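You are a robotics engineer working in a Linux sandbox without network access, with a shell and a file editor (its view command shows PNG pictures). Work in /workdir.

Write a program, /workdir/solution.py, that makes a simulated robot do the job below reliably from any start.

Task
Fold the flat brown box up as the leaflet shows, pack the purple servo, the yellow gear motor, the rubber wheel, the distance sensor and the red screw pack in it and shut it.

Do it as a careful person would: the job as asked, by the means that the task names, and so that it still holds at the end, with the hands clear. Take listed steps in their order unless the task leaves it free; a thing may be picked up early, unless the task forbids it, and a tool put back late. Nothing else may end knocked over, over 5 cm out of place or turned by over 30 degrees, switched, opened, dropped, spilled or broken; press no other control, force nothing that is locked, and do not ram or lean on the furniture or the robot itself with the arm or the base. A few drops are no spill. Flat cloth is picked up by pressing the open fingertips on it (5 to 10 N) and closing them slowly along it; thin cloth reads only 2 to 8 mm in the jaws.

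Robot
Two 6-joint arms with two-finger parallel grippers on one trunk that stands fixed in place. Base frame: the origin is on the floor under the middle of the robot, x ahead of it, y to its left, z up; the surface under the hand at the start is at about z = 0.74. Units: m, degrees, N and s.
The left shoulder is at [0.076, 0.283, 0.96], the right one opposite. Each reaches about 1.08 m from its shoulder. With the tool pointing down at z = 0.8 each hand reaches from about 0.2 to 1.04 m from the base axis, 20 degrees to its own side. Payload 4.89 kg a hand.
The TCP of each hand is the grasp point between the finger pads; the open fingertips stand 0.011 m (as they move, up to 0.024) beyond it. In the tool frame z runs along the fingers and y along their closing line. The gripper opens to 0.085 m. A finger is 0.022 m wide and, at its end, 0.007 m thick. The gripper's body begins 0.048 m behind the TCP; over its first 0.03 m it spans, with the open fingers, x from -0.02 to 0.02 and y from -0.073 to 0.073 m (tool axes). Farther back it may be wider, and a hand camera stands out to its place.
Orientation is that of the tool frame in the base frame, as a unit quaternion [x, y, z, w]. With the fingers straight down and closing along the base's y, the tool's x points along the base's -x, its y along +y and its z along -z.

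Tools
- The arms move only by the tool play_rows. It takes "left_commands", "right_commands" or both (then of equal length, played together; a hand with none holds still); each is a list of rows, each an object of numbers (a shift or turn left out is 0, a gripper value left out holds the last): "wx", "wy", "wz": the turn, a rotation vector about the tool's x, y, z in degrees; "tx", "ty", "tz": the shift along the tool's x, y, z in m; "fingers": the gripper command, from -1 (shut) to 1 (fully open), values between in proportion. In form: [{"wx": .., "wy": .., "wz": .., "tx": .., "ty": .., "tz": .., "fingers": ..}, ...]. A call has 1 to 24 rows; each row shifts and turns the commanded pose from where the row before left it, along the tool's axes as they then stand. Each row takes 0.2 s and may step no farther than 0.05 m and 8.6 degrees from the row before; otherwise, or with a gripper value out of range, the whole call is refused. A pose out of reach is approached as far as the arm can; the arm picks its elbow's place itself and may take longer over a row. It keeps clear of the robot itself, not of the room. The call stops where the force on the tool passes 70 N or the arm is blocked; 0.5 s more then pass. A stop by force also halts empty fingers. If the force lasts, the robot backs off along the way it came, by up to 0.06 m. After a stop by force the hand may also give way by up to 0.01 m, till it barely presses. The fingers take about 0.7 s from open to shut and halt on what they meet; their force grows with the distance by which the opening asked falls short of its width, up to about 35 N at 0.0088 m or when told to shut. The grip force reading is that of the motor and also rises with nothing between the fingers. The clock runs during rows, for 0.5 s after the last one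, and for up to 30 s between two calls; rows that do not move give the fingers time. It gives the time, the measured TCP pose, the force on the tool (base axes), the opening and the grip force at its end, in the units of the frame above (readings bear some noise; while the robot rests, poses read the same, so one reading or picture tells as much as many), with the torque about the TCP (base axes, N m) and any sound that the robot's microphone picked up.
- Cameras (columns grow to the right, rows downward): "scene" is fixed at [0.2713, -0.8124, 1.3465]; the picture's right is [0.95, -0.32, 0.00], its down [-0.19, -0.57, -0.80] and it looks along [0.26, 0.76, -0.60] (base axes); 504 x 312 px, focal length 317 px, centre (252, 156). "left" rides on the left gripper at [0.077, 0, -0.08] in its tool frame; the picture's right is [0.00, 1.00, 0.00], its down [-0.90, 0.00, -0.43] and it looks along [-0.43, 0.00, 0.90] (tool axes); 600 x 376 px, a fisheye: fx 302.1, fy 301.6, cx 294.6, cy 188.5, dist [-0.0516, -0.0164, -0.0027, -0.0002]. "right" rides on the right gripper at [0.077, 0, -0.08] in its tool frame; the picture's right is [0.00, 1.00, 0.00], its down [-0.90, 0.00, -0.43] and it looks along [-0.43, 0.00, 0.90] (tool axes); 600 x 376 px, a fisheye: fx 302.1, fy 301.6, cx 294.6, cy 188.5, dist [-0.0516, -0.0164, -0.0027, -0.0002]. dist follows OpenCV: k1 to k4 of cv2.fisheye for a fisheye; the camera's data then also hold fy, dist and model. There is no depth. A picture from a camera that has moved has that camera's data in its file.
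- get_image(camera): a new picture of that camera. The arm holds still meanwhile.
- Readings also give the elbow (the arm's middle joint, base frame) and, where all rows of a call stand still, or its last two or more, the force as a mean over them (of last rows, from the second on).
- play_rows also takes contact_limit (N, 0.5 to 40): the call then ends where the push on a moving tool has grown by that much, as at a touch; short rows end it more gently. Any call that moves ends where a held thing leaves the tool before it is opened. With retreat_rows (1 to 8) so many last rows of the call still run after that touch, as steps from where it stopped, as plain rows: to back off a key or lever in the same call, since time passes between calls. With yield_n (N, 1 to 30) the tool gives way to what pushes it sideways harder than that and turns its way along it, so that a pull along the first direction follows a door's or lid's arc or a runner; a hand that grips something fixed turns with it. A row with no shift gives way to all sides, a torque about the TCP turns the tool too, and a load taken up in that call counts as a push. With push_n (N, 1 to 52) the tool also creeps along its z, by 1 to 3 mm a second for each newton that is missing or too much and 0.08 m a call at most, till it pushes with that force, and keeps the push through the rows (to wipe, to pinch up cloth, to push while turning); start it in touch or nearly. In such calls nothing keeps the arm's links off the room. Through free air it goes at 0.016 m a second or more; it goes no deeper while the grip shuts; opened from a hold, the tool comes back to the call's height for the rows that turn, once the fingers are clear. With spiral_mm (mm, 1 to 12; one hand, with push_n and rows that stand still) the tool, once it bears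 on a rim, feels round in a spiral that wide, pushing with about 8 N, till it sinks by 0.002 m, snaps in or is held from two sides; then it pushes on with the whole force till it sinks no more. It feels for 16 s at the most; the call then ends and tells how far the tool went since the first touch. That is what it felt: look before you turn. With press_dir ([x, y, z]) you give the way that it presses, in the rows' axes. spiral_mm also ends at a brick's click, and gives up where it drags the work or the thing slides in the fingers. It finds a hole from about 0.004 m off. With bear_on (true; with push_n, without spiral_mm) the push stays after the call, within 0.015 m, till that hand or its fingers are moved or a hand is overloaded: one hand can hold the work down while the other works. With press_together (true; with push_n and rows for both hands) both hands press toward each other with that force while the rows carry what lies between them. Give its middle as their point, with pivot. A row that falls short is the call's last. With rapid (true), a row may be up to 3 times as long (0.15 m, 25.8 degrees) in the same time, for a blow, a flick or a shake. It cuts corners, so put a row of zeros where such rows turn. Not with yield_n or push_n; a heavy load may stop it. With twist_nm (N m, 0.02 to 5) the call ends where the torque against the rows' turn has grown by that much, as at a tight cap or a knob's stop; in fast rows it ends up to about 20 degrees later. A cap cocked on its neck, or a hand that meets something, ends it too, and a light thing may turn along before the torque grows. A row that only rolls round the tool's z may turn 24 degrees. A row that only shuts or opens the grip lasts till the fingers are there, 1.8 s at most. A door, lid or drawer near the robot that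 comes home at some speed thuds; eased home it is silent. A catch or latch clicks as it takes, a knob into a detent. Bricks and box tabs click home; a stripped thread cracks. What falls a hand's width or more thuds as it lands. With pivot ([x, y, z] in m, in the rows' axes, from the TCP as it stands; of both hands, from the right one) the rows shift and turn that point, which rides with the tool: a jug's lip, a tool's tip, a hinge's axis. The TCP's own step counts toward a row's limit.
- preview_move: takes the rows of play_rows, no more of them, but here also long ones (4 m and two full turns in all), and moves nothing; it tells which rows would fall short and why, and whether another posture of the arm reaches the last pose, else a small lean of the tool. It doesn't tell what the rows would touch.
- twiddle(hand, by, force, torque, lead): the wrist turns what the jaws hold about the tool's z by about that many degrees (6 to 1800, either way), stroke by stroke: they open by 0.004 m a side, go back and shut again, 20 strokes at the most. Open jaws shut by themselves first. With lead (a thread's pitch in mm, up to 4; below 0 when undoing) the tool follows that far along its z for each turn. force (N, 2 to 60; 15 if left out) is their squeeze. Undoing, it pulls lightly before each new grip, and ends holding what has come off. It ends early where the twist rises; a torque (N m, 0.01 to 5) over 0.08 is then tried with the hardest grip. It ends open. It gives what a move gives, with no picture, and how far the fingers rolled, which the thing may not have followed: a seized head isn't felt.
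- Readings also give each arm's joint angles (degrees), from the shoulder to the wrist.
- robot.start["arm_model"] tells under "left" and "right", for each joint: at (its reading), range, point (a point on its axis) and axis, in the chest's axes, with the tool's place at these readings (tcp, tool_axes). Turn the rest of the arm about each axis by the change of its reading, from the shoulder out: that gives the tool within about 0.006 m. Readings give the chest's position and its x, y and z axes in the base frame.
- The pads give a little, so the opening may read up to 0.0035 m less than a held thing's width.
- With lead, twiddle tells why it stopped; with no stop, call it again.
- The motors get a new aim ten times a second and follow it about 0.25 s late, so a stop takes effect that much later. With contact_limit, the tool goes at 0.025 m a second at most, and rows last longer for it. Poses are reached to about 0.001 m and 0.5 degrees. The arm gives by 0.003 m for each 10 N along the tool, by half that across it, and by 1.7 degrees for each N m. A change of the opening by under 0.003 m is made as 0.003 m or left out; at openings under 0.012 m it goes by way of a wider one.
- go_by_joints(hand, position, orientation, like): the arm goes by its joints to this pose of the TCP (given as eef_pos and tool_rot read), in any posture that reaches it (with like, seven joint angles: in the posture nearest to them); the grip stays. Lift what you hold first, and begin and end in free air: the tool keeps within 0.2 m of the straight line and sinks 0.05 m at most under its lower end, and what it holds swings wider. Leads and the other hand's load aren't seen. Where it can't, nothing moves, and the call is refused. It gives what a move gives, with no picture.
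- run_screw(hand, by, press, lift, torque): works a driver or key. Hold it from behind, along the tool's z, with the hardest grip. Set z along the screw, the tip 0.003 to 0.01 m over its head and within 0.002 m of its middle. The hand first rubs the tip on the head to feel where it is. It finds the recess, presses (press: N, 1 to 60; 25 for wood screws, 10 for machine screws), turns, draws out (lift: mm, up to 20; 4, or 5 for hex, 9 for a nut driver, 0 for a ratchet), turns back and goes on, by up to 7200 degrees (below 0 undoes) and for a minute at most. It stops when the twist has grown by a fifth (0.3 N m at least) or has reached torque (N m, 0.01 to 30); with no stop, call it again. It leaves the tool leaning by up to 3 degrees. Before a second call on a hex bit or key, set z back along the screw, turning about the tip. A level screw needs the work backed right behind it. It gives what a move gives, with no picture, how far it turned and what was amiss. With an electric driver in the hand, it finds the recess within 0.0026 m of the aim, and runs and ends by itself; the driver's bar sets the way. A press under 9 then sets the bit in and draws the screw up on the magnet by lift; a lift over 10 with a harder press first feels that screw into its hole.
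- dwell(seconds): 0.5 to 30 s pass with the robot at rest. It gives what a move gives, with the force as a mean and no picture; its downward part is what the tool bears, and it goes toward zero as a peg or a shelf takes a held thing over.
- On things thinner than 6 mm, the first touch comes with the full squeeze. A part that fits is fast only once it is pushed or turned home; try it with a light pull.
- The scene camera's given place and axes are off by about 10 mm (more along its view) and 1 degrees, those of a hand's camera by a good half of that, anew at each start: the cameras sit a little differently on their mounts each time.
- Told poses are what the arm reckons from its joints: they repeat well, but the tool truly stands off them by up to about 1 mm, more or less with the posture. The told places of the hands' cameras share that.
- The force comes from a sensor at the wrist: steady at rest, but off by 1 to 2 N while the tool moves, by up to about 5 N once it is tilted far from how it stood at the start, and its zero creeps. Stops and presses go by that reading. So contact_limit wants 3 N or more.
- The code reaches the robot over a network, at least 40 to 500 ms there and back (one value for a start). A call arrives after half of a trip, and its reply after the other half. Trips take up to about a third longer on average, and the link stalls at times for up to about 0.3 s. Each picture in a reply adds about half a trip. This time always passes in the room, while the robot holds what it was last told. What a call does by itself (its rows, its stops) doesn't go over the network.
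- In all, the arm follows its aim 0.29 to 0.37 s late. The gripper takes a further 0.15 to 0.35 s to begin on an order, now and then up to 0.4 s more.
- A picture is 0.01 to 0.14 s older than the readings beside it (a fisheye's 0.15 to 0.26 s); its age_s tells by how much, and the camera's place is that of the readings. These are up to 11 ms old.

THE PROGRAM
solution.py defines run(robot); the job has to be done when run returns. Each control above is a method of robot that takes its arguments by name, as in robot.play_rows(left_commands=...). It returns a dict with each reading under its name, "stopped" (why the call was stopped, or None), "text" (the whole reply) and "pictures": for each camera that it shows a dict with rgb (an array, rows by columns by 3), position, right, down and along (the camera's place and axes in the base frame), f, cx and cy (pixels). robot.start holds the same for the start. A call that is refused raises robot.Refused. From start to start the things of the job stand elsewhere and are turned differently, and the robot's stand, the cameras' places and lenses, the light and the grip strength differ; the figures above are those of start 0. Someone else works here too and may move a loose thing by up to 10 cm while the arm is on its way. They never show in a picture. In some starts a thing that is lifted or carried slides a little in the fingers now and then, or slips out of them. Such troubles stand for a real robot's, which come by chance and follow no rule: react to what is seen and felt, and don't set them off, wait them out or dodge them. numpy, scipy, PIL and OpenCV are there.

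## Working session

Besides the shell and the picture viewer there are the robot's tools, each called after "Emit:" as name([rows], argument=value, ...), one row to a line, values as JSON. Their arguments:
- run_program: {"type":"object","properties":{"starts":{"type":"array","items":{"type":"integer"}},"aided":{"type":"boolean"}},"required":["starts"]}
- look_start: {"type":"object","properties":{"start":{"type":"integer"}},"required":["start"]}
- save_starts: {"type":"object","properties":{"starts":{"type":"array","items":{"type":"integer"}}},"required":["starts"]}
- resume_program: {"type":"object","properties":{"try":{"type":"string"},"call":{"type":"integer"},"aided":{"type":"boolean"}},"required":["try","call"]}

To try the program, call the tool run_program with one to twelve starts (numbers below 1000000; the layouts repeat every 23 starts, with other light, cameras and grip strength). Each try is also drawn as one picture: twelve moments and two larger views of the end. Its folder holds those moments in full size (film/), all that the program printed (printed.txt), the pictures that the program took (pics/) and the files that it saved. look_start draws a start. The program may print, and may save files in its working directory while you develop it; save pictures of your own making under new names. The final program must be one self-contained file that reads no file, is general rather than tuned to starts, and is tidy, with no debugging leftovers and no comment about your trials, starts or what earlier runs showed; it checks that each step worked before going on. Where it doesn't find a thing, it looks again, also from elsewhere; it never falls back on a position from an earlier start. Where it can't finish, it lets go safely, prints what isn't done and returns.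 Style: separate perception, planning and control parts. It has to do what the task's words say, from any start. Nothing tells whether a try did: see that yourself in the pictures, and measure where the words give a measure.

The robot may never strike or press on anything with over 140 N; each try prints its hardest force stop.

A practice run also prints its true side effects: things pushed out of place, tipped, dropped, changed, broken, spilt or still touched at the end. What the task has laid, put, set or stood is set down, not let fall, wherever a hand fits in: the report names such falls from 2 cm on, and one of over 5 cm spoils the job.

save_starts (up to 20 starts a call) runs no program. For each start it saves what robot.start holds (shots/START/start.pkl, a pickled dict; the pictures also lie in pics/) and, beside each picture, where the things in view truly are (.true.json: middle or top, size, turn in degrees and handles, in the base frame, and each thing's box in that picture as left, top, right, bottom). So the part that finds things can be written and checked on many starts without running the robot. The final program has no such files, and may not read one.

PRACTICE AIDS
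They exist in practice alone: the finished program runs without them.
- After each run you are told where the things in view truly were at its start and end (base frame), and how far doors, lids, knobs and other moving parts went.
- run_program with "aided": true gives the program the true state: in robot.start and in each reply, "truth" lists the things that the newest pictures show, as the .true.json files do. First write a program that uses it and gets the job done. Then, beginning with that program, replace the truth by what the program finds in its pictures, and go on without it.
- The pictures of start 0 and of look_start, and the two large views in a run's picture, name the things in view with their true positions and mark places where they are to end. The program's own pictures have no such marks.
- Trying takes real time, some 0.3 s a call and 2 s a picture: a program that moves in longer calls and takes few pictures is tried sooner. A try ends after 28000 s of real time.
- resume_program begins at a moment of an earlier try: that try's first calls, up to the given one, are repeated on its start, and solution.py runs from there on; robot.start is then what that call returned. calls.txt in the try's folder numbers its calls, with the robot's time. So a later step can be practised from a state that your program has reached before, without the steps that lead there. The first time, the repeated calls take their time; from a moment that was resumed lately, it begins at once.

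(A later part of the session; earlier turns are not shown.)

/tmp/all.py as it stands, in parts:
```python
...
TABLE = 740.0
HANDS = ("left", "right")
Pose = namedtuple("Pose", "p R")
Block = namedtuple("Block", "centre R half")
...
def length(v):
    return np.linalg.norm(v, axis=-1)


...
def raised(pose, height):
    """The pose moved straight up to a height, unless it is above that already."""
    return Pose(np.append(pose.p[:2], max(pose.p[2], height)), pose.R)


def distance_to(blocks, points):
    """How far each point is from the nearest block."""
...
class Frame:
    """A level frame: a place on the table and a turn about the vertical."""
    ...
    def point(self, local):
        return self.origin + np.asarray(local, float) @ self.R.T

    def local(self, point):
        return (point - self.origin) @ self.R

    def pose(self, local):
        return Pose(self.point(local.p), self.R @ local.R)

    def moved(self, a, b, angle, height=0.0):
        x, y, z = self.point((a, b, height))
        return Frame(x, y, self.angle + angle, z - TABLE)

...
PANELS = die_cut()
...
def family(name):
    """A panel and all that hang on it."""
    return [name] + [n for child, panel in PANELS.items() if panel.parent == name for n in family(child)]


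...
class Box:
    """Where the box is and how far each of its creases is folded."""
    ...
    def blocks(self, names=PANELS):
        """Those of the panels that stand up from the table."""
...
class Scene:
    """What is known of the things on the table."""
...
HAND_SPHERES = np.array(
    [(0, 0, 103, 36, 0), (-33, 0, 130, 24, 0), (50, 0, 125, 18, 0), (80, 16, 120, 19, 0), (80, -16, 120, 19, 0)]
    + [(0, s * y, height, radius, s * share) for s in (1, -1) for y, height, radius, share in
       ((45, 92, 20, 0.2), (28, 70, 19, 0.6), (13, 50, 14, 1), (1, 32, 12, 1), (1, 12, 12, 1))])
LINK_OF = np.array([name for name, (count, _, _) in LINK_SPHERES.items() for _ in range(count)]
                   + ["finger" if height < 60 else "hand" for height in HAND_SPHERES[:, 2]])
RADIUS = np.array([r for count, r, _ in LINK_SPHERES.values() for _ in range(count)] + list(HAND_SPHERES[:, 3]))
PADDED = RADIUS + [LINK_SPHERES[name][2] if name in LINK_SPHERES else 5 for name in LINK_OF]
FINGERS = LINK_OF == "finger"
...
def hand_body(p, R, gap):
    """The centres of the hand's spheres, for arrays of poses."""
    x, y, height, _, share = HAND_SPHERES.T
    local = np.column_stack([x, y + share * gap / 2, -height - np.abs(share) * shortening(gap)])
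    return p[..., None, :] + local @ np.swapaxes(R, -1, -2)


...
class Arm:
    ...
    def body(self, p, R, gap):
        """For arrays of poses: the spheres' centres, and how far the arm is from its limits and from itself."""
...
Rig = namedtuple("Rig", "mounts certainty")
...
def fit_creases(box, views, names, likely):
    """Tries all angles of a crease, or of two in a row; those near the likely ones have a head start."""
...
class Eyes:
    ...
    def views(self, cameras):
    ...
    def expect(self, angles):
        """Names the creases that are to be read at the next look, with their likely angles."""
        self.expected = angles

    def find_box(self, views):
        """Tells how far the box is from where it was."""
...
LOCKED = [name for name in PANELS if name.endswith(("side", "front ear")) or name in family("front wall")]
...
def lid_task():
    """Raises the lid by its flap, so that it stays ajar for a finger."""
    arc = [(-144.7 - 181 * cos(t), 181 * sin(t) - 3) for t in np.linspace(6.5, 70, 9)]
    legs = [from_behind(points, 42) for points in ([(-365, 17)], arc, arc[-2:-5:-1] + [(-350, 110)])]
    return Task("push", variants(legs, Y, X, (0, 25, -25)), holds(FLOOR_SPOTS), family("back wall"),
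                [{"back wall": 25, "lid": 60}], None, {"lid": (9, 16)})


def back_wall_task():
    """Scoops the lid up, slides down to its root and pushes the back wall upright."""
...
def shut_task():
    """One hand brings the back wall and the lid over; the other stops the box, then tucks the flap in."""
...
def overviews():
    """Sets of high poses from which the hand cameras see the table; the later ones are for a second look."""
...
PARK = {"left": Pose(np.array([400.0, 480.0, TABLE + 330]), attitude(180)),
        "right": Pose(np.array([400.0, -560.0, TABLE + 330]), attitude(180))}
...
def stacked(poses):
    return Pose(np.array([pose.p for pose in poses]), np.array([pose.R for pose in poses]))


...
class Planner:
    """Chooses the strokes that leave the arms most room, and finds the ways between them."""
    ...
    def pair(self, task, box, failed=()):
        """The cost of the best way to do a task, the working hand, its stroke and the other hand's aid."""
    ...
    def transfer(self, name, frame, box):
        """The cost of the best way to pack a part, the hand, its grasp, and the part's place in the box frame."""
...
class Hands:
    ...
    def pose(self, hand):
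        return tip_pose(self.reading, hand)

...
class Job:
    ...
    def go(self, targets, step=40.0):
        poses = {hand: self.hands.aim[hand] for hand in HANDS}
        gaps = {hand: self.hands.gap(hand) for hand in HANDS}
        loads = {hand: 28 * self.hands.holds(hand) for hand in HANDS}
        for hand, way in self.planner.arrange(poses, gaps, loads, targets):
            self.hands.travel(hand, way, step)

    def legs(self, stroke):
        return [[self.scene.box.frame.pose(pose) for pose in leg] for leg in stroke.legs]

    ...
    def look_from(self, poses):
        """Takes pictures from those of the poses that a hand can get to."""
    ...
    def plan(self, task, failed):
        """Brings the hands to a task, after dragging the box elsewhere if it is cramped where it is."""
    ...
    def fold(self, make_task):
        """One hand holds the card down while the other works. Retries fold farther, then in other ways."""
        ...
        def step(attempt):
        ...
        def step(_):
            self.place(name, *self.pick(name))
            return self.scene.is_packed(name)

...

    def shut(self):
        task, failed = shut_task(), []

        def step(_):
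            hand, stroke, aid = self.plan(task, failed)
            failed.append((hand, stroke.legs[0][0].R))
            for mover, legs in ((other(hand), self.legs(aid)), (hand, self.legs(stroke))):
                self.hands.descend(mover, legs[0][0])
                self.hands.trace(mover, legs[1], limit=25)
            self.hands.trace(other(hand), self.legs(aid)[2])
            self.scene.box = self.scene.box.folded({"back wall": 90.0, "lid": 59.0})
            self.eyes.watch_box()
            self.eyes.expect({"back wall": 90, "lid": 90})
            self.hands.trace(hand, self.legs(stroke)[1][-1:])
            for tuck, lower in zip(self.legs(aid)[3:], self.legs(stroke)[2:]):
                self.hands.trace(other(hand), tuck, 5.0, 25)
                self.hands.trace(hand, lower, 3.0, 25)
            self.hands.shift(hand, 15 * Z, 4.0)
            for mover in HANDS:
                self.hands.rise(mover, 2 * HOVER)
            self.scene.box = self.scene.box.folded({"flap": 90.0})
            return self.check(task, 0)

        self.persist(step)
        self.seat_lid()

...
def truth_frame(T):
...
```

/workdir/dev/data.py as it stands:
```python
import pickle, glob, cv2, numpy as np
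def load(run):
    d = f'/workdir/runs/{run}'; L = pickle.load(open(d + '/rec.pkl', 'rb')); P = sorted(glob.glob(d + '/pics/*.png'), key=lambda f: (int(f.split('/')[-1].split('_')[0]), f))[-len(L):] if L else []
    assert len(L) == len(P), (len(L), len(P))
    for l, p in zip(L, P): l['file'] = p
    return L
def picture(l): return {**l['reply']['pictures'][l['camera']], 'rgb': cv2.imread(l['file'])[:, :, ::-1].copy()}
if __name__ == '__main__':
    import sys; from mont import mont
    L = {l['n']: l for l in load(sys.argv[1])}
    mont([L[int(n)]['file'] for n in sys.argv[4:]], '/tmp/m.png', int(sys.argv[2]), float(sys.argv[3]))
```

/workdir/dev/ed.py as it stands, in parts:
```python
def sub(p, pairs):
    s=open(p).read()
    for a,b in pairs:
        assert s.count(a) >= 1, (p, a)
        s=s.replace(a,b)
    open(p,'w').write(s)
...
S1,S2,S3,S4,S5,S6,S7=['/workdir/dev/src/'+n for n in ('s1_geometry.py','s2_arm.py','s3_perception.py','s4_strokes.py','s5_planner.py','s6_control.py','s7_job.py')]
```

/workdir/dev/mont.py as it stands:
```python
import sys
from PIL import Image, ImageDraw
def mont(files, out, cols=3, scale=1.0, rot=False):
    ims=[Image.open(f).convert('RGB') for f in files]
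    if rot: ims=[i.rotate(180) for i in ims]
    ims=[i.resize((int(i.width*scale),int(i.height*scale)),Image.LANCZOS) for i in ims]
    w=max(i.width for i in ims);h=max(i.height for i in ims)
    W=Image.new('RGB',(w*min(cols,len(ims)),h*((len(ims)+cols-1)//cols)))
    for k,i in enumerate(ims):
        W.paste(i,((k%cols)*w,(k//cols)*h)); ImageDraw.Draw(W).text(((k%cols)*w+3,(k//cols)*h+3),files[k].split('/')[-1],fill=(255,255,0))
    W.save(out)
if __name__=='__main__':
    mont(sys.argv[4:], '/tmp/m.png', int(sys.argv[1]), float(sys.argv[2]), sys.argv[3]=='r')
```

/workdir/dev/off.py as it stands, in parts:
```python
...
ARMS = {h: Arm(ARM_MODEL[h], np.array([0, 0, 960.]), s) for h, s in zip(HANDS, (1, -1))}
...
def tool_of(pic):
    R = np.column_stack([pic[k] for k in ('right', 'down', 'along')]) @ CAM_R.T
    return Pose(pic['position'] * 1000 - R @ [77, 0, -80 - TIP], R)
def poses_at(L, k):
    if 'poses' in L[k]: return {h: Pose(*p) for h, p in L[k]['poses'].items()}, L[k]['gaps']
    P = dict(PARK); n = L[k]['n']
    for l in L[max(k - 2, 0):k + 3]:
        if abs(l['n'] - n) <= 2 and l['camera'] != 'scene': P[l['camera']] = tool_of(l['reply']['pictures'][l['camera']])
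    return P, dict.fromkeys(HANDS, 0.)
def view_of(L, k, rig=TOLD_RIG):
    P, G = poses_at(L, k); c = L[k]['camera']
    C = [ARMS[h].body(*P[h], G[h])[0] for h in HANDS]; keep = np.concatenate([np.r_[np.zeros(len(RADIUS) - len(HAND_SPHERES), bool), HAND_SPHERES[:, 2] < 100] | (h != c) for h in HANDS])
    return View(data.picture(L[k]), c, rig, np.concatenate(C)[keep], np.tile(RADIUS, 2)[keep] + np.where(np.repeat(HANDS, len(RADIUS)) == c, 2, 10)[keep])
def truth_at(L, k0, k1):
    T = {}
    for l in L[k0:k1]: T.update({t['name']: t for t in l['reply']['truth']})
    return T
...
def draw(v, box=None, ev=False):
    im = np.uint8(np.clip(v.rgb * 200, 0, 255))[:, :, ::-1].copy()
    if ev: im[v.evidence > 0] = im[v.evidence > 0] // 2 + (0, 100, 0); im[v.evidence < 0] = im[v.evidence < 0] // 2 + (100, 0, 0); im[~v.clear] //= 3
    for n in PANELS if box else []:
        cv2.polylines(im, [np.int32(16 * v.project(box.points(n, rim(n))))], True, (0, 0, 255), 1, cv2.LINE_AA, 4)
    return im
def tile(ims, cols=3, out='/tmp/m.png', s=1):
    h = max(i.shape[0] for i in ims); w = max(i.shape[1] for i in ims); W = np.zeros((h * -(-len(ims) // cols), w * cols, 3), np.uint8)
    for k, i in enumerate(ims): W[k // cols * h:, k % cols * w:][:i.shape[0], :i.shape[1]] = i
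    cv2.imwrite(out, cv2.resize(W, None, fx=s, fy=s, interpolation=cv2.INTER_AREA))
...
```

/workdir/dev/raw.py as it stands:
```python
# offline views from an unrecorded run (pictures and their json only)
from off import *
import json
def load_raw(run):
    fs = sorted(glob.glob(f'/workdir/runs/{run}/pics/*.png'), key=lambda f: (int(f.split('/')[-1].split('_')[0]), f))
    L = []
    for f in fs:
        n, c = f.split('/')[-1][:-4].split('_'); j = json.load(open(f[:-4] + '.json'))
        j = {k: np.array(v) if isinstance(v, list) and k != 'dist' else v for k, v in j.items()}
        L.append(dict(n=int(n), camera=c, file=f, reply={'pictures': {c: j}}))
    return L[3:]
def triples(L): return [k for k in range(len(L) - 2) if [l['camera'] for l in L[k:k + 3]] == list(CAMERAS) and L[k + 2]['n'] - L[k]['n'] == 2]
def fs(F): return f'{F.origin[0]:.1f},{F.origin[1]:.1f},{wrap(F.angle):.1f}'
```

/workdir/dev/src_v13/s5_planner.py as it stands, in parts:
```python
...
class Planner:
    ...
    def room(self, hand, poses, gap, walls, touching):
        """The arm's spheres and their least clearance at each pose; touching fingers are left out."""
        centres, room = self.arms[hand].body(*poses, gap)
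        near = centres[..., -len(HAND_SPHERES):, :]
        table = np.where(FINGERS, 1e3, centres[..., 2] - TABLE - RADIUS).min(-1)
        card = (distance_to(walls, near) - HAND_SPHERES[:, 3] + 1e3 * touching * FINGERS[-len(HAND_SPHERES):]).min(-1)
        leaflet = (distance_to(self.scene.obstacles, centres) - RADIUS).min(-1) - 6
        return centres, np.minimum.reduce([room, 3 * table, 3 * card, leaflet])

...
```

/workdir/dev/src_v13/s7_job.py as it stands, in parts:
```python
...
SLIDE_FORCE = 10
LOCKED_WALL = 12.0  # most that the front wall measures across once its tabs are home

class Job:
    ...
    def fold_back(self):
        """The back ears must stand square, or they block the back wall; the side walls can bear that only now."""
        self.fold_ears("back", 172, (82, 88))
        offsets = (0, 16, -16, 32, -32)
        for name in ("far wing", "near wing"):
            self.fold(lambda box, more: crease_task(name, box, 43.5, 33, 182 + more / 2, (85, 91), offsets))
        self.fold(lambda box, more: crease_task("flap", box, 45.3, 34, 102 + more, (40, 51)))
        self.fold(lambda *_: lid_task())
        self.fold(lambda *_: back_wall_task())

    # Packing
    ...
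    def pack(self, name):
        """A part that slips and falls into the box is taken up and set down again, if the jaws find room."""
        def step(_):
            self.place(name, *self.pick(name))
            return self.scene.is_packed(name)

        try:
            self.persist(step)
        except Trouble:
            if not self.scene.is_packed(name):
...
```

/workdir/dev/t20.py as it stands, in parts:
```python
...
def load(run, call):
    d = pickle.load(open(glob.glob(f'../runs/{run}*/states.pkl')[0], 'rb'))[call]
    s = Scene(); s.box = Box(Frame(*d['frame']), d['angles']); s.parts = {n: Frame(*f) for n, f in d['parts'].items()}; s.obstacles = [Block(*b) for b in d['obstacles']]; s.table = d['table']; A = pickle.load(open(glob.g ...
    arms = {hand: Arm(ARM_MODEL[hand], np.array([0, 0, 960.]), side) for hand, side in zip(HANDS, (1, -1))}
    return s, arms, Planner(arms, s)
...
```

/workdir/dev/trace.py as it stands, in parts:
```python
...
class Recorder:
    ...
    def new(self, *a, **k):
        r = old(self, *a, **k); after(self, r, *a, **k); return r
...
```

```bash
cd /workdir/dev; cat > t62.py <<'EOF'
from raw import *
L = load_raw('089_start372'); S = pickle.load(open('/tmp/S372.pkl', 'rb'))
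ims = []
for n, nxt in ((445, 459), (531, 544), (544, 549), (559, 573)):
    k = S[n][0]; _, f, A, rig = S[nxt]; rig = Rig(*rig); box = Box(Frame(*f), A)
    V = [view_of(L, j, rig) for j in range(k, k + 3)]
    b2 = fit_creases(box, V, ('back wall', 'lid'), [(0, A)])
    P, _ = poses_at(L, k)
    print(n, b2.angles['back wall'], b2.angles['lid'], {h: (box.frame.local(P[h].p), P[h].R[:, 2] @ box.frame.R) for h in HANDS})
    for h in HANDS:
        C = ARMS[h].body(*P[h], 0)[0]; d = distance_to(box.blocks(), C) - RADIUS; print('   ', h, d.min(), LINK_OF[d.argmin()])
    ims += [draw(v, box) for v in V]
tile(ims, 3, s=0.9)
EOF
export OMP_NUM_THREADS=1; python3 t62.py
```

```text
445 35.0 29.0 {'left': (array([ -2.97,   1.27, 129.35]), array([ 0.  , -0.57, -0.82])), 'right': (array([   3.47, -236.15,  129.37]), array([-0.  ,  0.71, -0.7 ]))}
    left 97.74157779529138 finger
    right 42.274882265832716 finger
531 25.0 26.0 {'left': (array([-45.81,  41.88,  99.68]), array([ 0., -0., -1.])), 'right': (array([-217.09, -436.3 ,  328.65]), array([ 0., -0., -1.]))}
    left 54.83106909169368 finger
    right 294.0279092421159 finger
544 18.0 33.0 {'left': (array([  2.14, 109.78, 130.04]), array([ 0.33, -0.67, -0.66])), 'right': (array([  -1.35, -250.6 ,  130.12]), array([-0.33,  0.73, -0.6 ]))}
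    left 75.2292626567477 finger
    right 55.673386064253506 finger
559 18.0 34.0 {'left': (array([ -2.22, 110.07, 130.69]), array([-0.34, -0.66, -0.67])), 'right': (array([  -0.34, -251.55,  130.1 ]), array([ 0.34,  0.72, -0.6 ]))}
    left 75.9759873003205 finger
    right 56.476319697179406 finger
```

View /tmp/m.png

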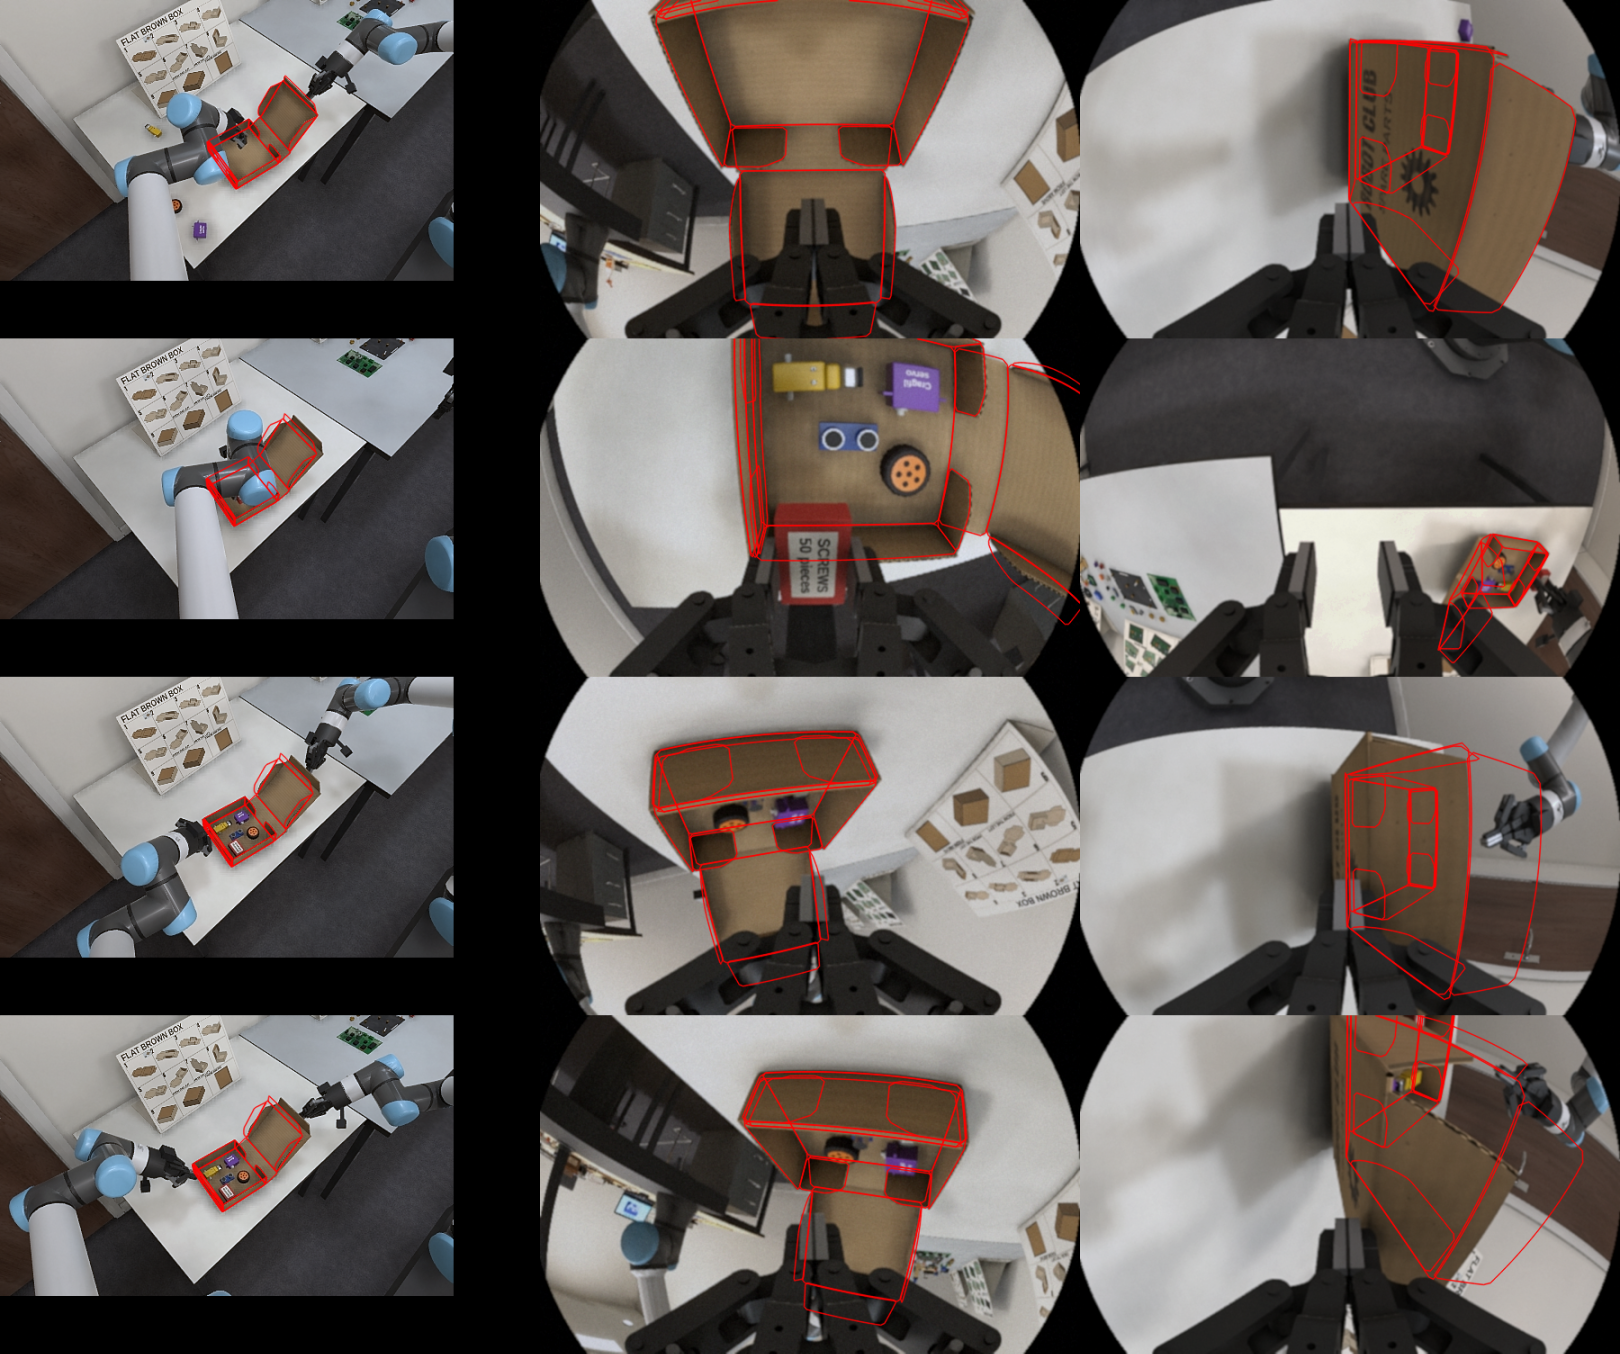

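```bash
cd /workdir/dev; cat > t63.py <<'EOF'
from raw import *
L = load_raw('089_start372'); S = pickle.load(open('/tmp/S372.pkl', 'rb'))
ims = []
ns = [445, 459, 476, 494, 513, 531, 544]
for n, nxt in zip(ns, ns[1:]):
    k = S[n][0]; _, f, A, rig = S[nxt]; rig = Rig(*rig); box = Box(Frame(*f), A)
    V = [view_of(L, j, rig) for j in range(k, k + 3)]
    b2 = fit_creases(box, V, ('back wall', 'lid'), [(0, A)])
    P, _ = poses_at(L, k)
    print(n, b2.angles['back wall'], b2.angles['lid'], {h: (box.frame.local(P[h].p), P[h].R[:, 2] @ box.frame.R, P[h].R[:, 0] @ box.frame.R) for h in HANDS})
    for h in HANDS:
        C = ARMS[h].body(*P[h], 0)[0]; d = distance_to(box.blocks(family('back wall')), C) - RADIUS; print('   ', h, d.min(), LINK_OF[d.argmin()])
    ims += [draw(V[0], box)]
    for j in range(k + 3, S[nxt][0]):
        h = L[j]['camera']; p = tool_of(L[j]['reply']['pictures'][h]); C = ARMS[h].body(*p, 50)[0]; d = distance_to(box.blocks(family('back wall')), C) - RADIUS
        print('      ', L[j]['n'], h, box.frame.local(p.p), p.R[:, 2] @ box.frame.R, p.R[:, 0] @ box.frame.R, d.min(), LINK_OF[d.argmin()])
tile(ims, 3, s=1.0)
EOF
export OMP_NUM_THREADS=1; python3 t63.py; sed -n 408,500p ../runs/089_start372/calls.txt | awk '{printf "%s:%s%s ", $1,$2,substr($4,1,1)}'
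```

```text
445 35.0 29.0 {'left': (array([ -2.97,   1.27, 129.35]), array([ 0.  , -0.57, -0.82]), array([ 0.  ,  0.82, -0.57])), 'right': (array([   3.47, -236.15,  129.37]), array([-0.  ,  0.71, -0.7 ]), array([-1., -0.,  0.]))}
    left 136.533394376316 finger
    right 42.274882265832716 finger
       452 right [-142.81  252.44  128.92] [ 0. -0. -1.] [ 0.82 -0.57  0.  ] 269.8519067976308 wrist 1
459 34.0 31.0 {'left': (array([-410.78,  592.92,  329.74]), array([ 0.,  0., -1.]), array([-0.98, -0.18, -0.  ])), 'right': (array([ 41.93, -45.01,  99.14]), array([ 0.,  0., -1.]), array([-0.,  1.,  0.]))}
    left 661.7088635020659 shoulder
    right 64.11673606899494 finger
       467 right [ 45.25 -47.1  129.61] [ 0. -0. -1.] [ 0.01  1.   -0.  ] 67.71280982136004 finger
       470 right [252.98 212.25 130.29] [ 0.45  0.2  -0.87] [-0.8  -0.35 -0.5 ] 118.89962684070608 forearm
476 31.0 28.0 {'left': (array([-417.64,  590.24,  329.74]), array([ 0.,  0., -1.]), array([-0.98, -0.18, -0.  ])), 'right': (array([43.57, 35.17, 99.88]), array([ 0.  , -0.5 , -0.87]), array([-0.  ,  0.86, -0.5 ]))}
    left 663.4112615989425 shoulder
    right 136.51023239522746 finger
       483 right [ 46.76  35.89 129.82] [ 0.   -0.5  -0.87] [ 0.    0.87 -0.5 ] 148.12619524649853 finger
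       487 left [-42.67 275.69 130.07] [-0. -0. -1.] [-0.93  0.38  0.  ] 340.73868944361715 hand
494 29.0 31.0 {'left': (array([-29.93, -34.98, 100.68]), array([ 0., -0., -1.]), array([1.  , 0.02, 0.  ])), 'right': (array([-215.45, -435.78,  330.49]), array([-0.,  0., -1.]), array([-0.98, -0.2 ,  0.  ]))}
    left 68.04426518412893 hand
    right 293.58160356070516 finger
       502 left [-30.07 -35.33 129.84] [ 0.  0. -1.] [1. 0. 0.] 72.26997579550971 finger
       507 right [226.23 107.78 127.65] [ 0.25 -0.05 -0.97] [-0.95  0.18 -0.26] 133.46270109077867 forearm
513 37.0 19.0 {'left': (array([-425.75,  584.76,  328.56]), array([ 0.01, -0.  , -1.  ]), array([-0.98, -0.19, -0.  ])), 'right': (array([ -1.58,  12.01, 100.51]), array([ 0.01,  0.26, -0.97]), array([-0.01, -0.97, -0.26]))}
    left 662.3764567065444 shoulder
    right 66.0107148471503 hand
       521 right [ -1.84  12.86 130.57] [-0.    0.26 -0.96] [-0.01 -0.96 -0.26] 72.52316964069225 hand
       525 left [ 20.34 307.67 126.71] [-0.    0.01 -1.  ] [-0.68  0.73  0.01] 383.75880230868245 hand
531 25.0 26.0 {'left': (array([-45.81,  41.88,  99.68]), array([ 0., -0., -1.]), array([1., 0., 0.])), 'right': (array([-217.09, -436.3 ,  328.65]), array([ 0., -0., -1.]), array([-0.98, -0.19, -0.  ]))}
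    left 123.8359631508375 hand
    right 294.0279092421159 finger
       539 left [-46.43  43.33 130.2 ] [ 0.  0. -1.] [1. 0. 0.] 129.74200391268744 finger
408:779.6g 409:779.8g 410:779.9g 411:786.4p 412:792.0p 413:795.8p 414:797.5p 415:797.6g 416:799.3p 417:802.6p 418:804.8p 419:806.5p 420:812.1p 421:816.0p 422:816.1g 423:816.2g 424:816.4g 425:817.9p 426:823.4p 427:824.9p 428:826.3p 429:828.2p 430:828.3g 431:833.0p 432:834.4p 433:834.5g 434:836.3p 435:839.3p 436:840.9p 437:842.6p 438:846.8p 439:846.9g 440:847.0g 441:847.1g 442:848.7p 443:853.6p 444:855.0p 445:856.9p 446:857.0g 447:861.4p 448:866.7p 449:868.6p 450:868.7g 451:870.4p 452:873.8p 453:876.0p 454:877.7p 455:883.3p 456:885.4p 457:885.5g 458:885.6g 459:885.8g 460:887.2p 461:892.8p 462:894.9p 463:896.1p 464:898.2p 465:898.3g 466:904.1p 467:907.1p 468:911.8p 469:913.4p 470:913.5g 471:915.3p 472:918.4p 473:920.0p 474:921.7p 475:925.5p 476:925.5g 477:925.7g 478:925.8g 479:927.3p 480:932.6p 481:934.8p 482:936.1p 483:938.1p 484:938.1g 485:942.4p 486:946.3p 487:947.6p 488:947.7g 489:949.4p 490:952.7p 491:954.9p 492:956.6p 493:961.8p 494:961.9g 495:962.0g 496:962.1g 497:963.6p 498:969.5p 499:971.1p 500:972.2p 
```

View /tmp/m.png

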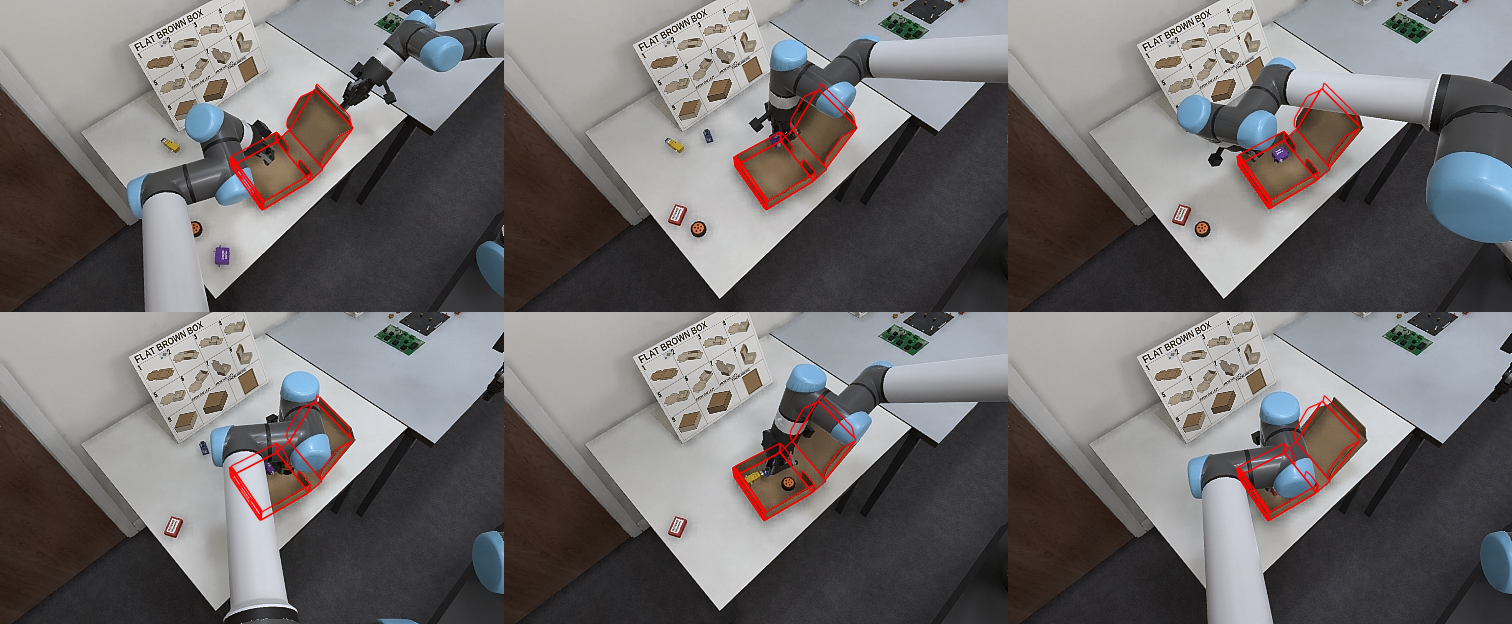

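```bash
cd /workdir/dev; cat > t64.py <<'EOF'
from raw import *
L = data.load('090_start372'); k = next(k for k, l in enumerate(L) if l['n'] == 100)
P, G = poses_at(L, k); S = pickle.load(open('../runs/090_start372/states.pkl', 'rb')); print(sorted(S))
T = truth_at(L, 0, k + 3); F = truth_frame(T); print(fs(F))
l = Pose(F.point([56.9 + .8, 102.1 + .5, 19.9]), P['left'].R); r = Pose(F.point([2, -24.5, 4]), P['right'].R)
for h, p in (('left', l), ('right', r)): print(h, (p.R.T @ F.R))
Cl, rl = ARMS['left'].body(*l, 0); Cr, rr = ARMS['right'].body(*r, 0); print(rl, rr)
D = length(Cl[:, None] - Cr) - RADIUS[:, None] - RADIUS
for idx in np.argsort(D.ravel())[:6]:
    i, j = np.unravel_index(idx, D.shape); print(LINK_OF[i], i, LINK_OF[j], j, D[i, j], D[i, j] - (PADDED - RADIUS)[i] - (PADDED - RADIUS)[j])
st = S[max(n for n in S if n < 100)]
for b in st['obstacles']: print('leaf', (distance_to([Block(*b)], Cl) - RADIUS).min(), (distance_to([Block(*b)], Cr) - RADIUS).min())
from mont import mont
mont([L[k + j]['file'] for j in range(3)] + sorted(glob.glob('../runs/090_start372/film/0[1-3]*')), '/tmp/m.png', 3, 0.9)
EOF
export OMP_NUM_THREADS=1; python3 t64.py; grep -E '^ plan' ../runs/090_start372/log.txt | head -8; grep -h 'bw=' ../runs/0[78]*/log.txt | grep -v 'bw=9\|bw=8' | sed 's/.*bw=\([0-9-]*\).* l=\([0-9-]*\).*/\1 \2/' | awk '{print $1+$2}' | sort -n | uniq -c | tr '\n' ';'; grep -l 'passed its limit' ../runs/0[6-9]*/log.txt; sed -n 105,112p ../runs/090_start372/calls.txt
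```

```text
[33, 58, 81, 147, 167, 186, 205, 228, 252, 284, 305, 325, 349, 373, 397, 417, 438, 458, 475, 493, 512, 531, 562]
710.6,-148.6,-12.3
left [[-0.95  0.12 -0.3 ]
 [ 0.15  0.99 -0.08]
 [ 0.29 -0.12 -0.95]]
right [[-0.64 -0.64 -0.42]
 [-0.71  0.71  0.01]
 [ 0.3   0.3  -0.91]]
127.76792217492289 135.13812935202805
hand 48 hand 39 77.52162876044511 67.52162876044511
hand 48 hand 38 80.37495147531021 70.37495147531021
hand 48 hand 44 82.97097777943507 72.97097777943507
hand 48 hand 43 83.41608750762866 73.41608750762866
hand 48 finger 45 91.90823686239547 81.90823686239547
hand 49 hand 44 94.47600550792959 84.47600550792959
leaf 217.1231123465609 293.16020258236233
 plan fs r at 158,0,7 z0.0,0.0,-1.0 aid -50,0 z0.3,-0.3,-0.9
 plan ns l at -158,0,7 z0.0,0.0,-1.0 aid 25,-25 z-0.3,0.3,-0.9
 plan ffe l at 147,93,13 z0.3,-0.1,-1.0 aid 0,-25 z0.3,0.3,-0.9
 plan ffe r at 93,126,13 z0.0,-0.3,-1.0 aid -25,55 z0.6,-0.0,-0.8
 plan nfe l at -147,88,13 z-0.2,-0.2,-1.0 aid 0,-50 z-0.3,0.3,-0.9
 plan fbe r at 147,-91,13 z0.2,0.2,-1.0 aid 0,55 z-0.3,-0.3,-0.9
 plan nbe r at -147,-88,13 z-0.2,0.2,-1.0 aid 0,0 z-0.0,-0.4,-0.9
 plan wt l at 0,214,7 z0.0,0.0,-1.0 aid 0,-50 z0.0,0.4,-0.9
      2 17;      1 18;      1 21;      1 22;      1 23;      1 24;      1 28;      1 30;      1 55;      1 56;      3 62;      7 63;      6 64;      8 65;      2 66;      2 67;      1 68;      2 70;      1 73;../runs/062_start149/log.txt
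../runs/066_start149/log.txt
../runs/068_start152/log.txt
../runs/068_start153/log.txt
../runs/068_start171/log.txt
../runs/069_start252/log.txt
../runs/090_start372/log.txt
105 207.8 s play_rows
106 209.3 s play_rows
107 211.8 s play_rows
108 214.7 s play_rows
109 219.3 s play_rows
110 230.5 s play_rows
111 236.4 s play_rows
112 236.5 s get_image
```

View /tmp/m.png

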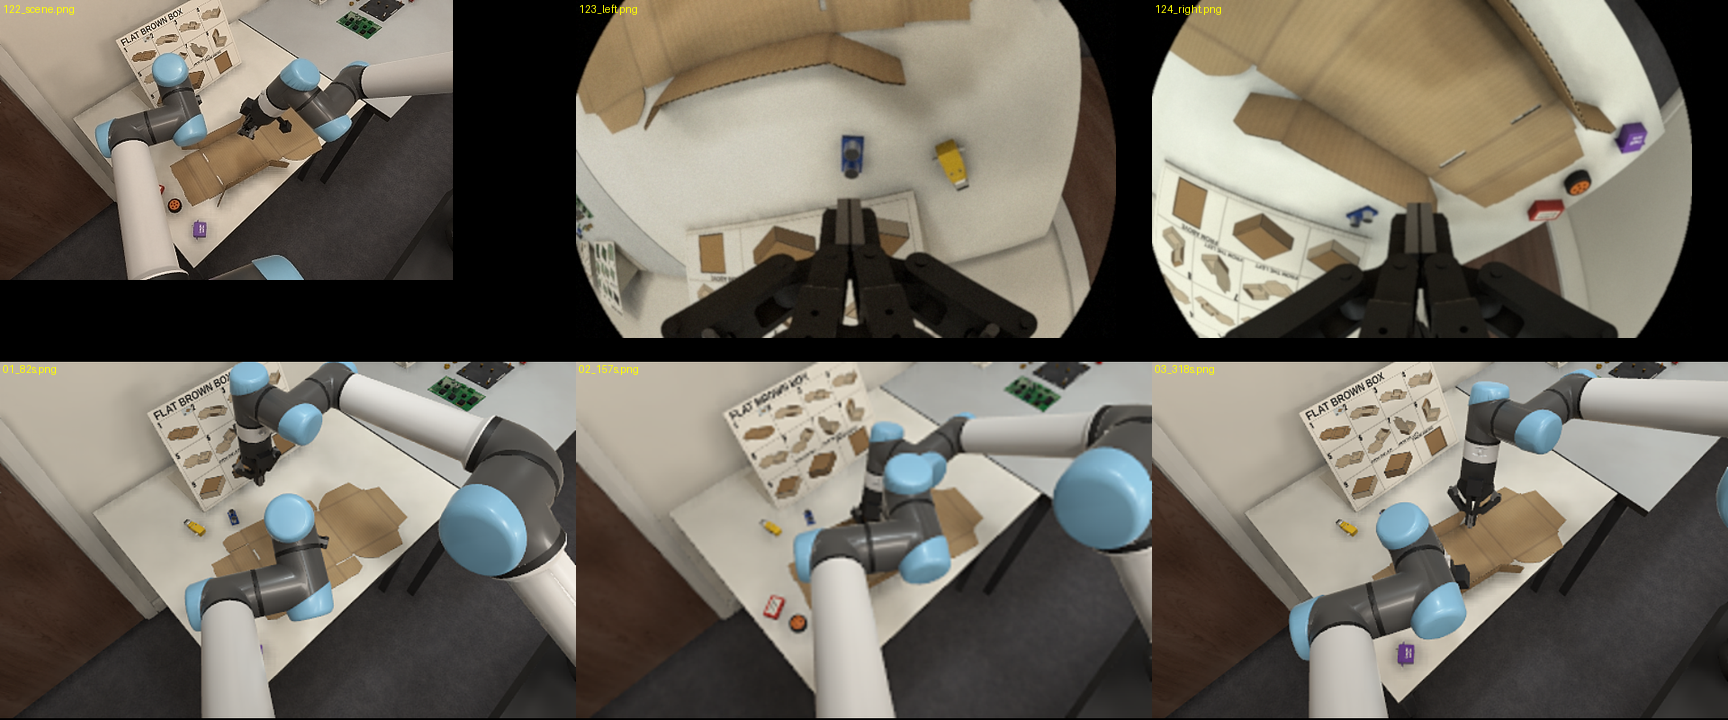

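```bash
cd /workdir/dev; cat ed.py; cat m_x.py; cat > e70.py <<'EOF'
from ed import *
sub(S5, '''        near = centres[..., -len(HAND_SPHERES):, :]
        table = np.where(FINGERS, 1e3, centres[..., 2] - TABLE - RADIUS).min(-1)
        card = (distance_to(walls, near) - HAND_SPHERES[:, 3] + 1e3 * touching * FINGERS[-len(HAND_SPHERES):]).min(-1)
''', '''        table = np.where(FINGERS, 1e3, centres[..., 2] - TABLE - RADIUS).min(-1)
        card = np.where(FINGERS & touching, 1e3, distance_to(walls, centres) - RADIUS).min(-1)
''')
sub(S7, '''        self.fold(lambda *_: lid_task())
        self.fold(lambda *_: back_wall_task())
''', '''        self.raise_lid()

    def lid_slope(self):
        return self.scene.box.angles["back wall"] + self.scene.box.angles["lid"]

    def raise_lid(self):
        """Stands the lid up so steeply that a hand can come down behind it."""
        if self.lid_slope() < AJAR:
            self.fold(lambda *_: lid_task())
        if self.lid_slope() < STEEP:
            self.fold(lambda *_: back_wall_task())
''')
sub(S7, '''        def step(_):
            hand, stroke, aid = self.plan(task, failed)
''', '''        def step(_):
            self.go(PARK)
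            self.eyes.expect({name: self.scene.box.angles[name] for name in task.outcome})
            self.eyes.find_box(self.eyes.views(["scene"]) + self.look_from(overviews()[0]))
            self.raise_lid()
            hand, stroke, aid = self.plan(task, failed)
''')
sub(S7, '''LOCKED_WALL = 12.0  #''', '''AJAR = 12.0         # the lid's slope from which a finger gets under its edge
STEEP = 56.0        # the lid's slope from which a hand gets down behind it
LOCKED_WALL = 12.0  #''')
EOF
python3 e70.py; cat > t65.py <<'EOF'
from off import *
task = shut_task()
A = {**dict.fromkeys(PANELS, 0.), **dict.fromkeys(LOCKED, 90.), 'far wing': 91, 'near wing': 91, 'flap': 48, 'far back ear': 88, 'near back ear': 88}
for w, l in ((35, 29), (31, 28), (28, 28), (20, 36), (10, 46), (25, 26), (18, 33), (45, 11)):
    box = Box(Frame(0, 0, 0), {**A, 'back wall': w, 'lid': l}); out = []
    for st in task.strokes[:6:2]:
        p = st.legs[0][0]; P = stacked([box.frame.pose(raised(p, z)) for z in (130, 100, 70, 30)])
        out.append((distance_to(box.blocks(family('back wall')), hand_body(*P, 0)) - HAND_SPHERES[:, 3]).min())
    print(w, l, np.array(out))
EOF
export OMP_NUM_THREADS=1; python3 t65.py
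```

```text
def sub(p, pairs):
    s=open(p).read()
    for a,b in pairs:
        assert s.count(a) >= 1, (p, a)
        s=s.replace(a,b)
    open(p,'w').write(s)
def cut(p, start, end, new):
    s=open(p).read(); i=s.index(start); j=s.index(end, i) if end else len(s)
    open(p,'w').write(s[:i]+new+s[j:])
S1,S2,S3,S4,S5,S6,S7=['/workdir/dev/src/'+n for n in ('s1_geometry.py','s2_arm.py','s3_perception.py','s4_strokes.py','s5_planner.py','s6_control.py','s7_job.py')]
def main(job, R):
    global LOUD; LOUD = True
    restore(job, STATE)
    job.scene.box = Box(job.scene.box.frame.moved(50, 80, 0), job.scene.box.angles)
    job.eyes.watch_box()
    offsets = (0, 16, -16, 32, -32)
    job.fold(lambda box, more: crease_task('near wing', box, 43.5, 33, 182 + more, (84, 91), offsets))
    job.fold(lambda box, more: crease_task("flap", box, 45.3, 34, 102 + more, (40, 51)))
    job.fold(lambda *_: lid_task())
    job.fold(lambda *_: back_wall_task())
    show(job, R, 'left')
    job.shut()
def run(robot): traced(robot, main)
35 29 [41.92 44.21 44.21]
31 28 [25.68 27.91 27.91]
28 28 [15.2  17.39 17.39]
20 36 [ 8.91 11.09 11.09]
10 46 [1.91 4.14 4.14]
25 26 [-0.92  1.17  1.17]
18 33 [-6.58 -4.48 -4.48]
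45 11 [30.02 32.21 32.21]Traceback (most recent call last):
  File "/workdir/dev/e70.py", line 2, in <module>
    sub(S5, '''        near = centres[..., -len(HAND_SPHERES):, :]
    ~~~^^^^^^^^^^^^^^^^^^^^^^^^^^^^^^^^^^^^^^^^^^^^^^^^^^^^^^^^^^^
            table = np.where(FINGERS, 1e3, centres[..., 2] - TABLE - RADIUS).min(-1)
            ^^^^^^^^^^^^^^^^^^^^^^^^^^^^^^^^^^^^^^^^^^^^^^^^^^^^^^^^^^^^^^^^^^^^^^^^
    ...<2 lines>...
            card = np.where(FINGERS & touching, 1e3, distance_to(walls, centres) - RADIUS).min(-1)
            ^^^^^^^^^^^^^^^^^^^^^^^^^^^^^^^^^^^^^^^^^^^^^^^^^^^^^^^^^^^^^^^^^^^^^^^^^^^^^^^^^^^^^^
    ''')
    ^^^^
TypeError: sub() takes 2 positional arguments but 3 were given
```

```bash
cd /workdir/dev; cat > e70.py <<'EOF'
from ed import *
sub(S5, [('''        near = centres[..., -len(HAND_SPHERES):, :]
        table = np.where(FINGERS, 1e3, centres[..., 2] - TABLE - RADIUS).min(-1)
        card = (distance_to(walls, near) - HAND_SPHERES[:, 3] + 1e3 * touching * FINGERS[-len(HAND_SPHERES):]).min(-1)
''', '''        table = np.where(FINGERS, 1e3, centres[..., 2] - TABLE - RADIUS).min(-1)
        card = np.where(FINGERS & touching, 1e3, distance_to(walls, centres) - RADIUS).min(-1)
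''')])
sub(S7, [('''        self.fold(lambda *_: lid_task())
        self.fold(lambda *_: back_wall_task())
''', '''        self.raise_lid()

    def lid_slope(self):
        return self.scene.box.angles["back wall"] + self.scene.box.angles["lid"]

    def raise_lid(self):
        if self.lid_slope() < AJAR:
            self.fold(lambda *_: lid_task())
        if self.lid_slope() < STEEP:
            self.fold(lambda *_: back_wall_task())
'''), ('''    def shut(self):
''', '''    def check_lid(self):
        """Raises the lid again if it has been pressed down."""
        self.go(PARK)
        self.eyes.expect({name: self.scene.box.angles[name] for name in ("back wall", "lid")})
        self.eyes.find_box(self.eyes.views(["scene"]) + self.look_from(overviews()[0]))
        self.raise_lid()

    def shut(self):
'''), ('''        def step(_):
            hand, stroke, aid = self.plan(task, failed)
''', '''        def step(_):
            self.check_lid()
            hand, stroke, aid = self.plan(task, failed)
'''), ('''LOCKED_WALL = 12.0  #''', '''AJAR = 12.0         # the lid's slope from which a finger gets under its edge
STEEP = 57.0        # the lid's slope from which a hand gets down behind it
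LOCKED_WALL = 12.0  #''')])
EOF
python3 e70.py; cat > t66.py <<'EOF'
# transfer and route costs with the whole arm checked against the card, against the old check
from off import *
import types
def old_room(self, hand, poses, gap, walls, touching):
    centres, room = self.arms[hand].body(*poses, gap)
    near = centres[..., -len(HAND_SPHERES):, :]
    table = np.where(FINGERS, 1e3, centres[..., 2] - TABLE - RADIUS).min(-1)
    card = (distance_to(walls, near) - HAND_SPHERES[:, 3] + 1e3 * touching * FINGERS[-len(HAND_SPHERES):]).min(-1)
    leaflet = (distance_to(self.scene.obstacles, centres) - RADIUS).min(-1) - 6
    return centres, np.minimum.reduce([room, 3 * table, 3 * card, leaflet])
def scene_of(d):
    s = Scene(); s.box = Box(Frame(*d['frame']), d['angles']); s.parts = {n: Frame(*f) for n, f in d['parts'].items()}; s.obstacles = [Block(*b) for b in d['obstacles']]; s.table = d['table']; s.home = Frame(*d.get('home', d['frame'])); return s
if __name__ == '__main__':
  for f in sorted(glob.glob('../runs/0[789]*/states.pkl')):
    S = pickle.load(open(f, 'rb')); ks = [k for k in sorted(S) if 28 <= S[k]['angles']['back wall'] < 60]
    if not ks: continue
    s = scene_of(S[ks[0]]); new = Planner(ARMS, s); old = Planner(ARMS, s); old.room = types.MethodType(old_room, old); out = []
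    for n in s.parts:
        a, b = old.transfer(n, s.parts[n], s.box), new.transfer(n, s.parts[n], s.box)
        if abs(a[0] - b[0]) > .01: out.append(f'{n.split()[-1]} {a[0]:.1f}{a[1]} -> {b[0]:.1f}{b[1]}')
    a, b = old.pair(shut_task(), s.box)[0], new.pair(shut_task(), s.box)[0]
    print(f.split('/')[2], f'shut {a:.1f} {b:.1f}', *out)
EOF
export OMP_NUM_THREADS=1; time python3 t66.py
```

```text
071_start240 shut 2.6 2.6
074_start303 shut 2.0 2.0
074_start312 shut 2.0 2.0
074_start313 shut 1.6 1.6
074_start314 shut 2.0 2.0
074_start315 shut 2.0 2.0
074_start316 shut 2.0 2.0
074_start317 shut 1.6 1.6
074_start318 shut 2.0 2.0
074_start319 shut 2.0 2.0
074_start320 shut 1.6 1.6
074_start321 shut 1.6 1.6
074_start322 shut 2.0 2.0
075_start303 shut 2.0 2.0
076_start303 shut 2.0 2.0
080_start348 shut 2.0 2.0
080_start349 shut 2.0 2.0
080_start350 shut 2.0 2.0
080_start351 shut 2.6 2.6
080_start352 shut 2.0 2.0
080_start353 shut 2.0 2.0
080_start354 shut 1.9 1.9
080_start355 shut 2.0 2.0
080_start356 shut 2.0 2.0
080_start357 shut 2.0 2.0
080_start359 shut 1.6 1.6
081_start347 shut 1.6 1.6
081_start358 shut 2.0 2.0
081_start360 shut 2.0 2.0
081_start361 shut 2.0 2.0
081_start362 shut 2.0 2.0
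081_start363 shut 1.6 1.6
081_start364 shut 2.0 2.0
081_start365 shut 2.0 2.0
081_start366 shut 1.6 1.6
081_start368 shut 2.0 2.0
083_start364 shut 2.4 2.4
090_start372 shut 2.0 2.0
real	1m6.310s
user	1m3.615s
sys	0m2.603s
```

```bash
cd /workdir/dev; cat > t67.py <<'EOF'
from t66 import *
S = pickle.load(open('../runs/090_start372/states.pkl', 'rb')); d = dict(S[438]); print(d['frame'], d['angles']); d['frame'] = (695.2, -175.7, -10.4, 0)
s = scene_of(d); new = Planner(ARMS, s); old = Planner(ARMS, s); old.room = types.MethodType(old_room, old)
for n in s.parts:
    for pl in (old, new):
        c, h, g, slot = pl.transfer(n, s.parts[n], s.box); p = s.parts[n].pose(g.legs[0][0])
        C = ARMS[h].body(*p, 60)[0]; D = distance_to(s.box.blocks(family('back wall')), C) - RADIUS
        q = s.box.frame.moved(*slot).pose(g.legs[0][0]); C = ARMS[h].body(*q, 40)[0]; E = distance_to(s.box.blocks(family('back wall')), C) - RADIUS
        print(n, f'{c:.1f}', h, p.R[:, 2] @ s.box.frame.R, f'take {D.min():.0f}', LINK_OF[D.argmin()], f'place {E.min():.0f}', LINK_OF[E.argmin()])
EOF
export OMP_NUM_THREADS=1; python3 t67.py
```

```text
(np.float64(678.0655203150359), np.float64(-140.9489157027654), -8.814577585565736, np.float64(0.0)) {'floor': 0.0, 'front wall': 90.0, 'wall top': 90.0, 'inner wall': 90.0, 'back wall': np.float64(35.0), 'lid': np.float64(29.0), 'flap': np.float64(21.0), 'far side': 90.0, 'far wing': np.float64(91.0), 'far front ear': 90.0, 'far back ear': np.float64(90.0), 'near side': 90.0, 'near wing': np.float64(88.0), 'near front ear': 90.0, 'near back ear': np.float64(87.0)}
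purple servo 2.0 right [ 0.  0. -1.] take 203 wrist 1 place 6 hand
purple servo 2.0 right [ 0.  0. -1.] take 203 wrist 1 place 6 hand
rubber wheel 0.3 left [ 0.  0. -1.] take 322 hand place 21 finger
rubber wheel 0.3 left [ 0.  0. -1.] take 322 hand place 21 finger
red screw pack 3.8 left [ 0.  0. -1.] take 315 hand place 81 hand
red screw pack 3.8 left [ 0.  0. -1.] take 315 hand place 81 hand
yellow gear motor 10.8 right [ 0.46  0.2  -0.87] take 63 forearm place 119 finger
yellow gear motor 10.8 right [ 0.46  0.2  -0.87] take 63 forearm place 119 finger
distance sensor 1.5 right [ 0.25 -0.05 -0.97] take 80 forearm place 79 wrist 1
distance sensor 1.5 right [ 0.25 -0.05 -0.97] take 80 forearm place 79 wrist 1
```

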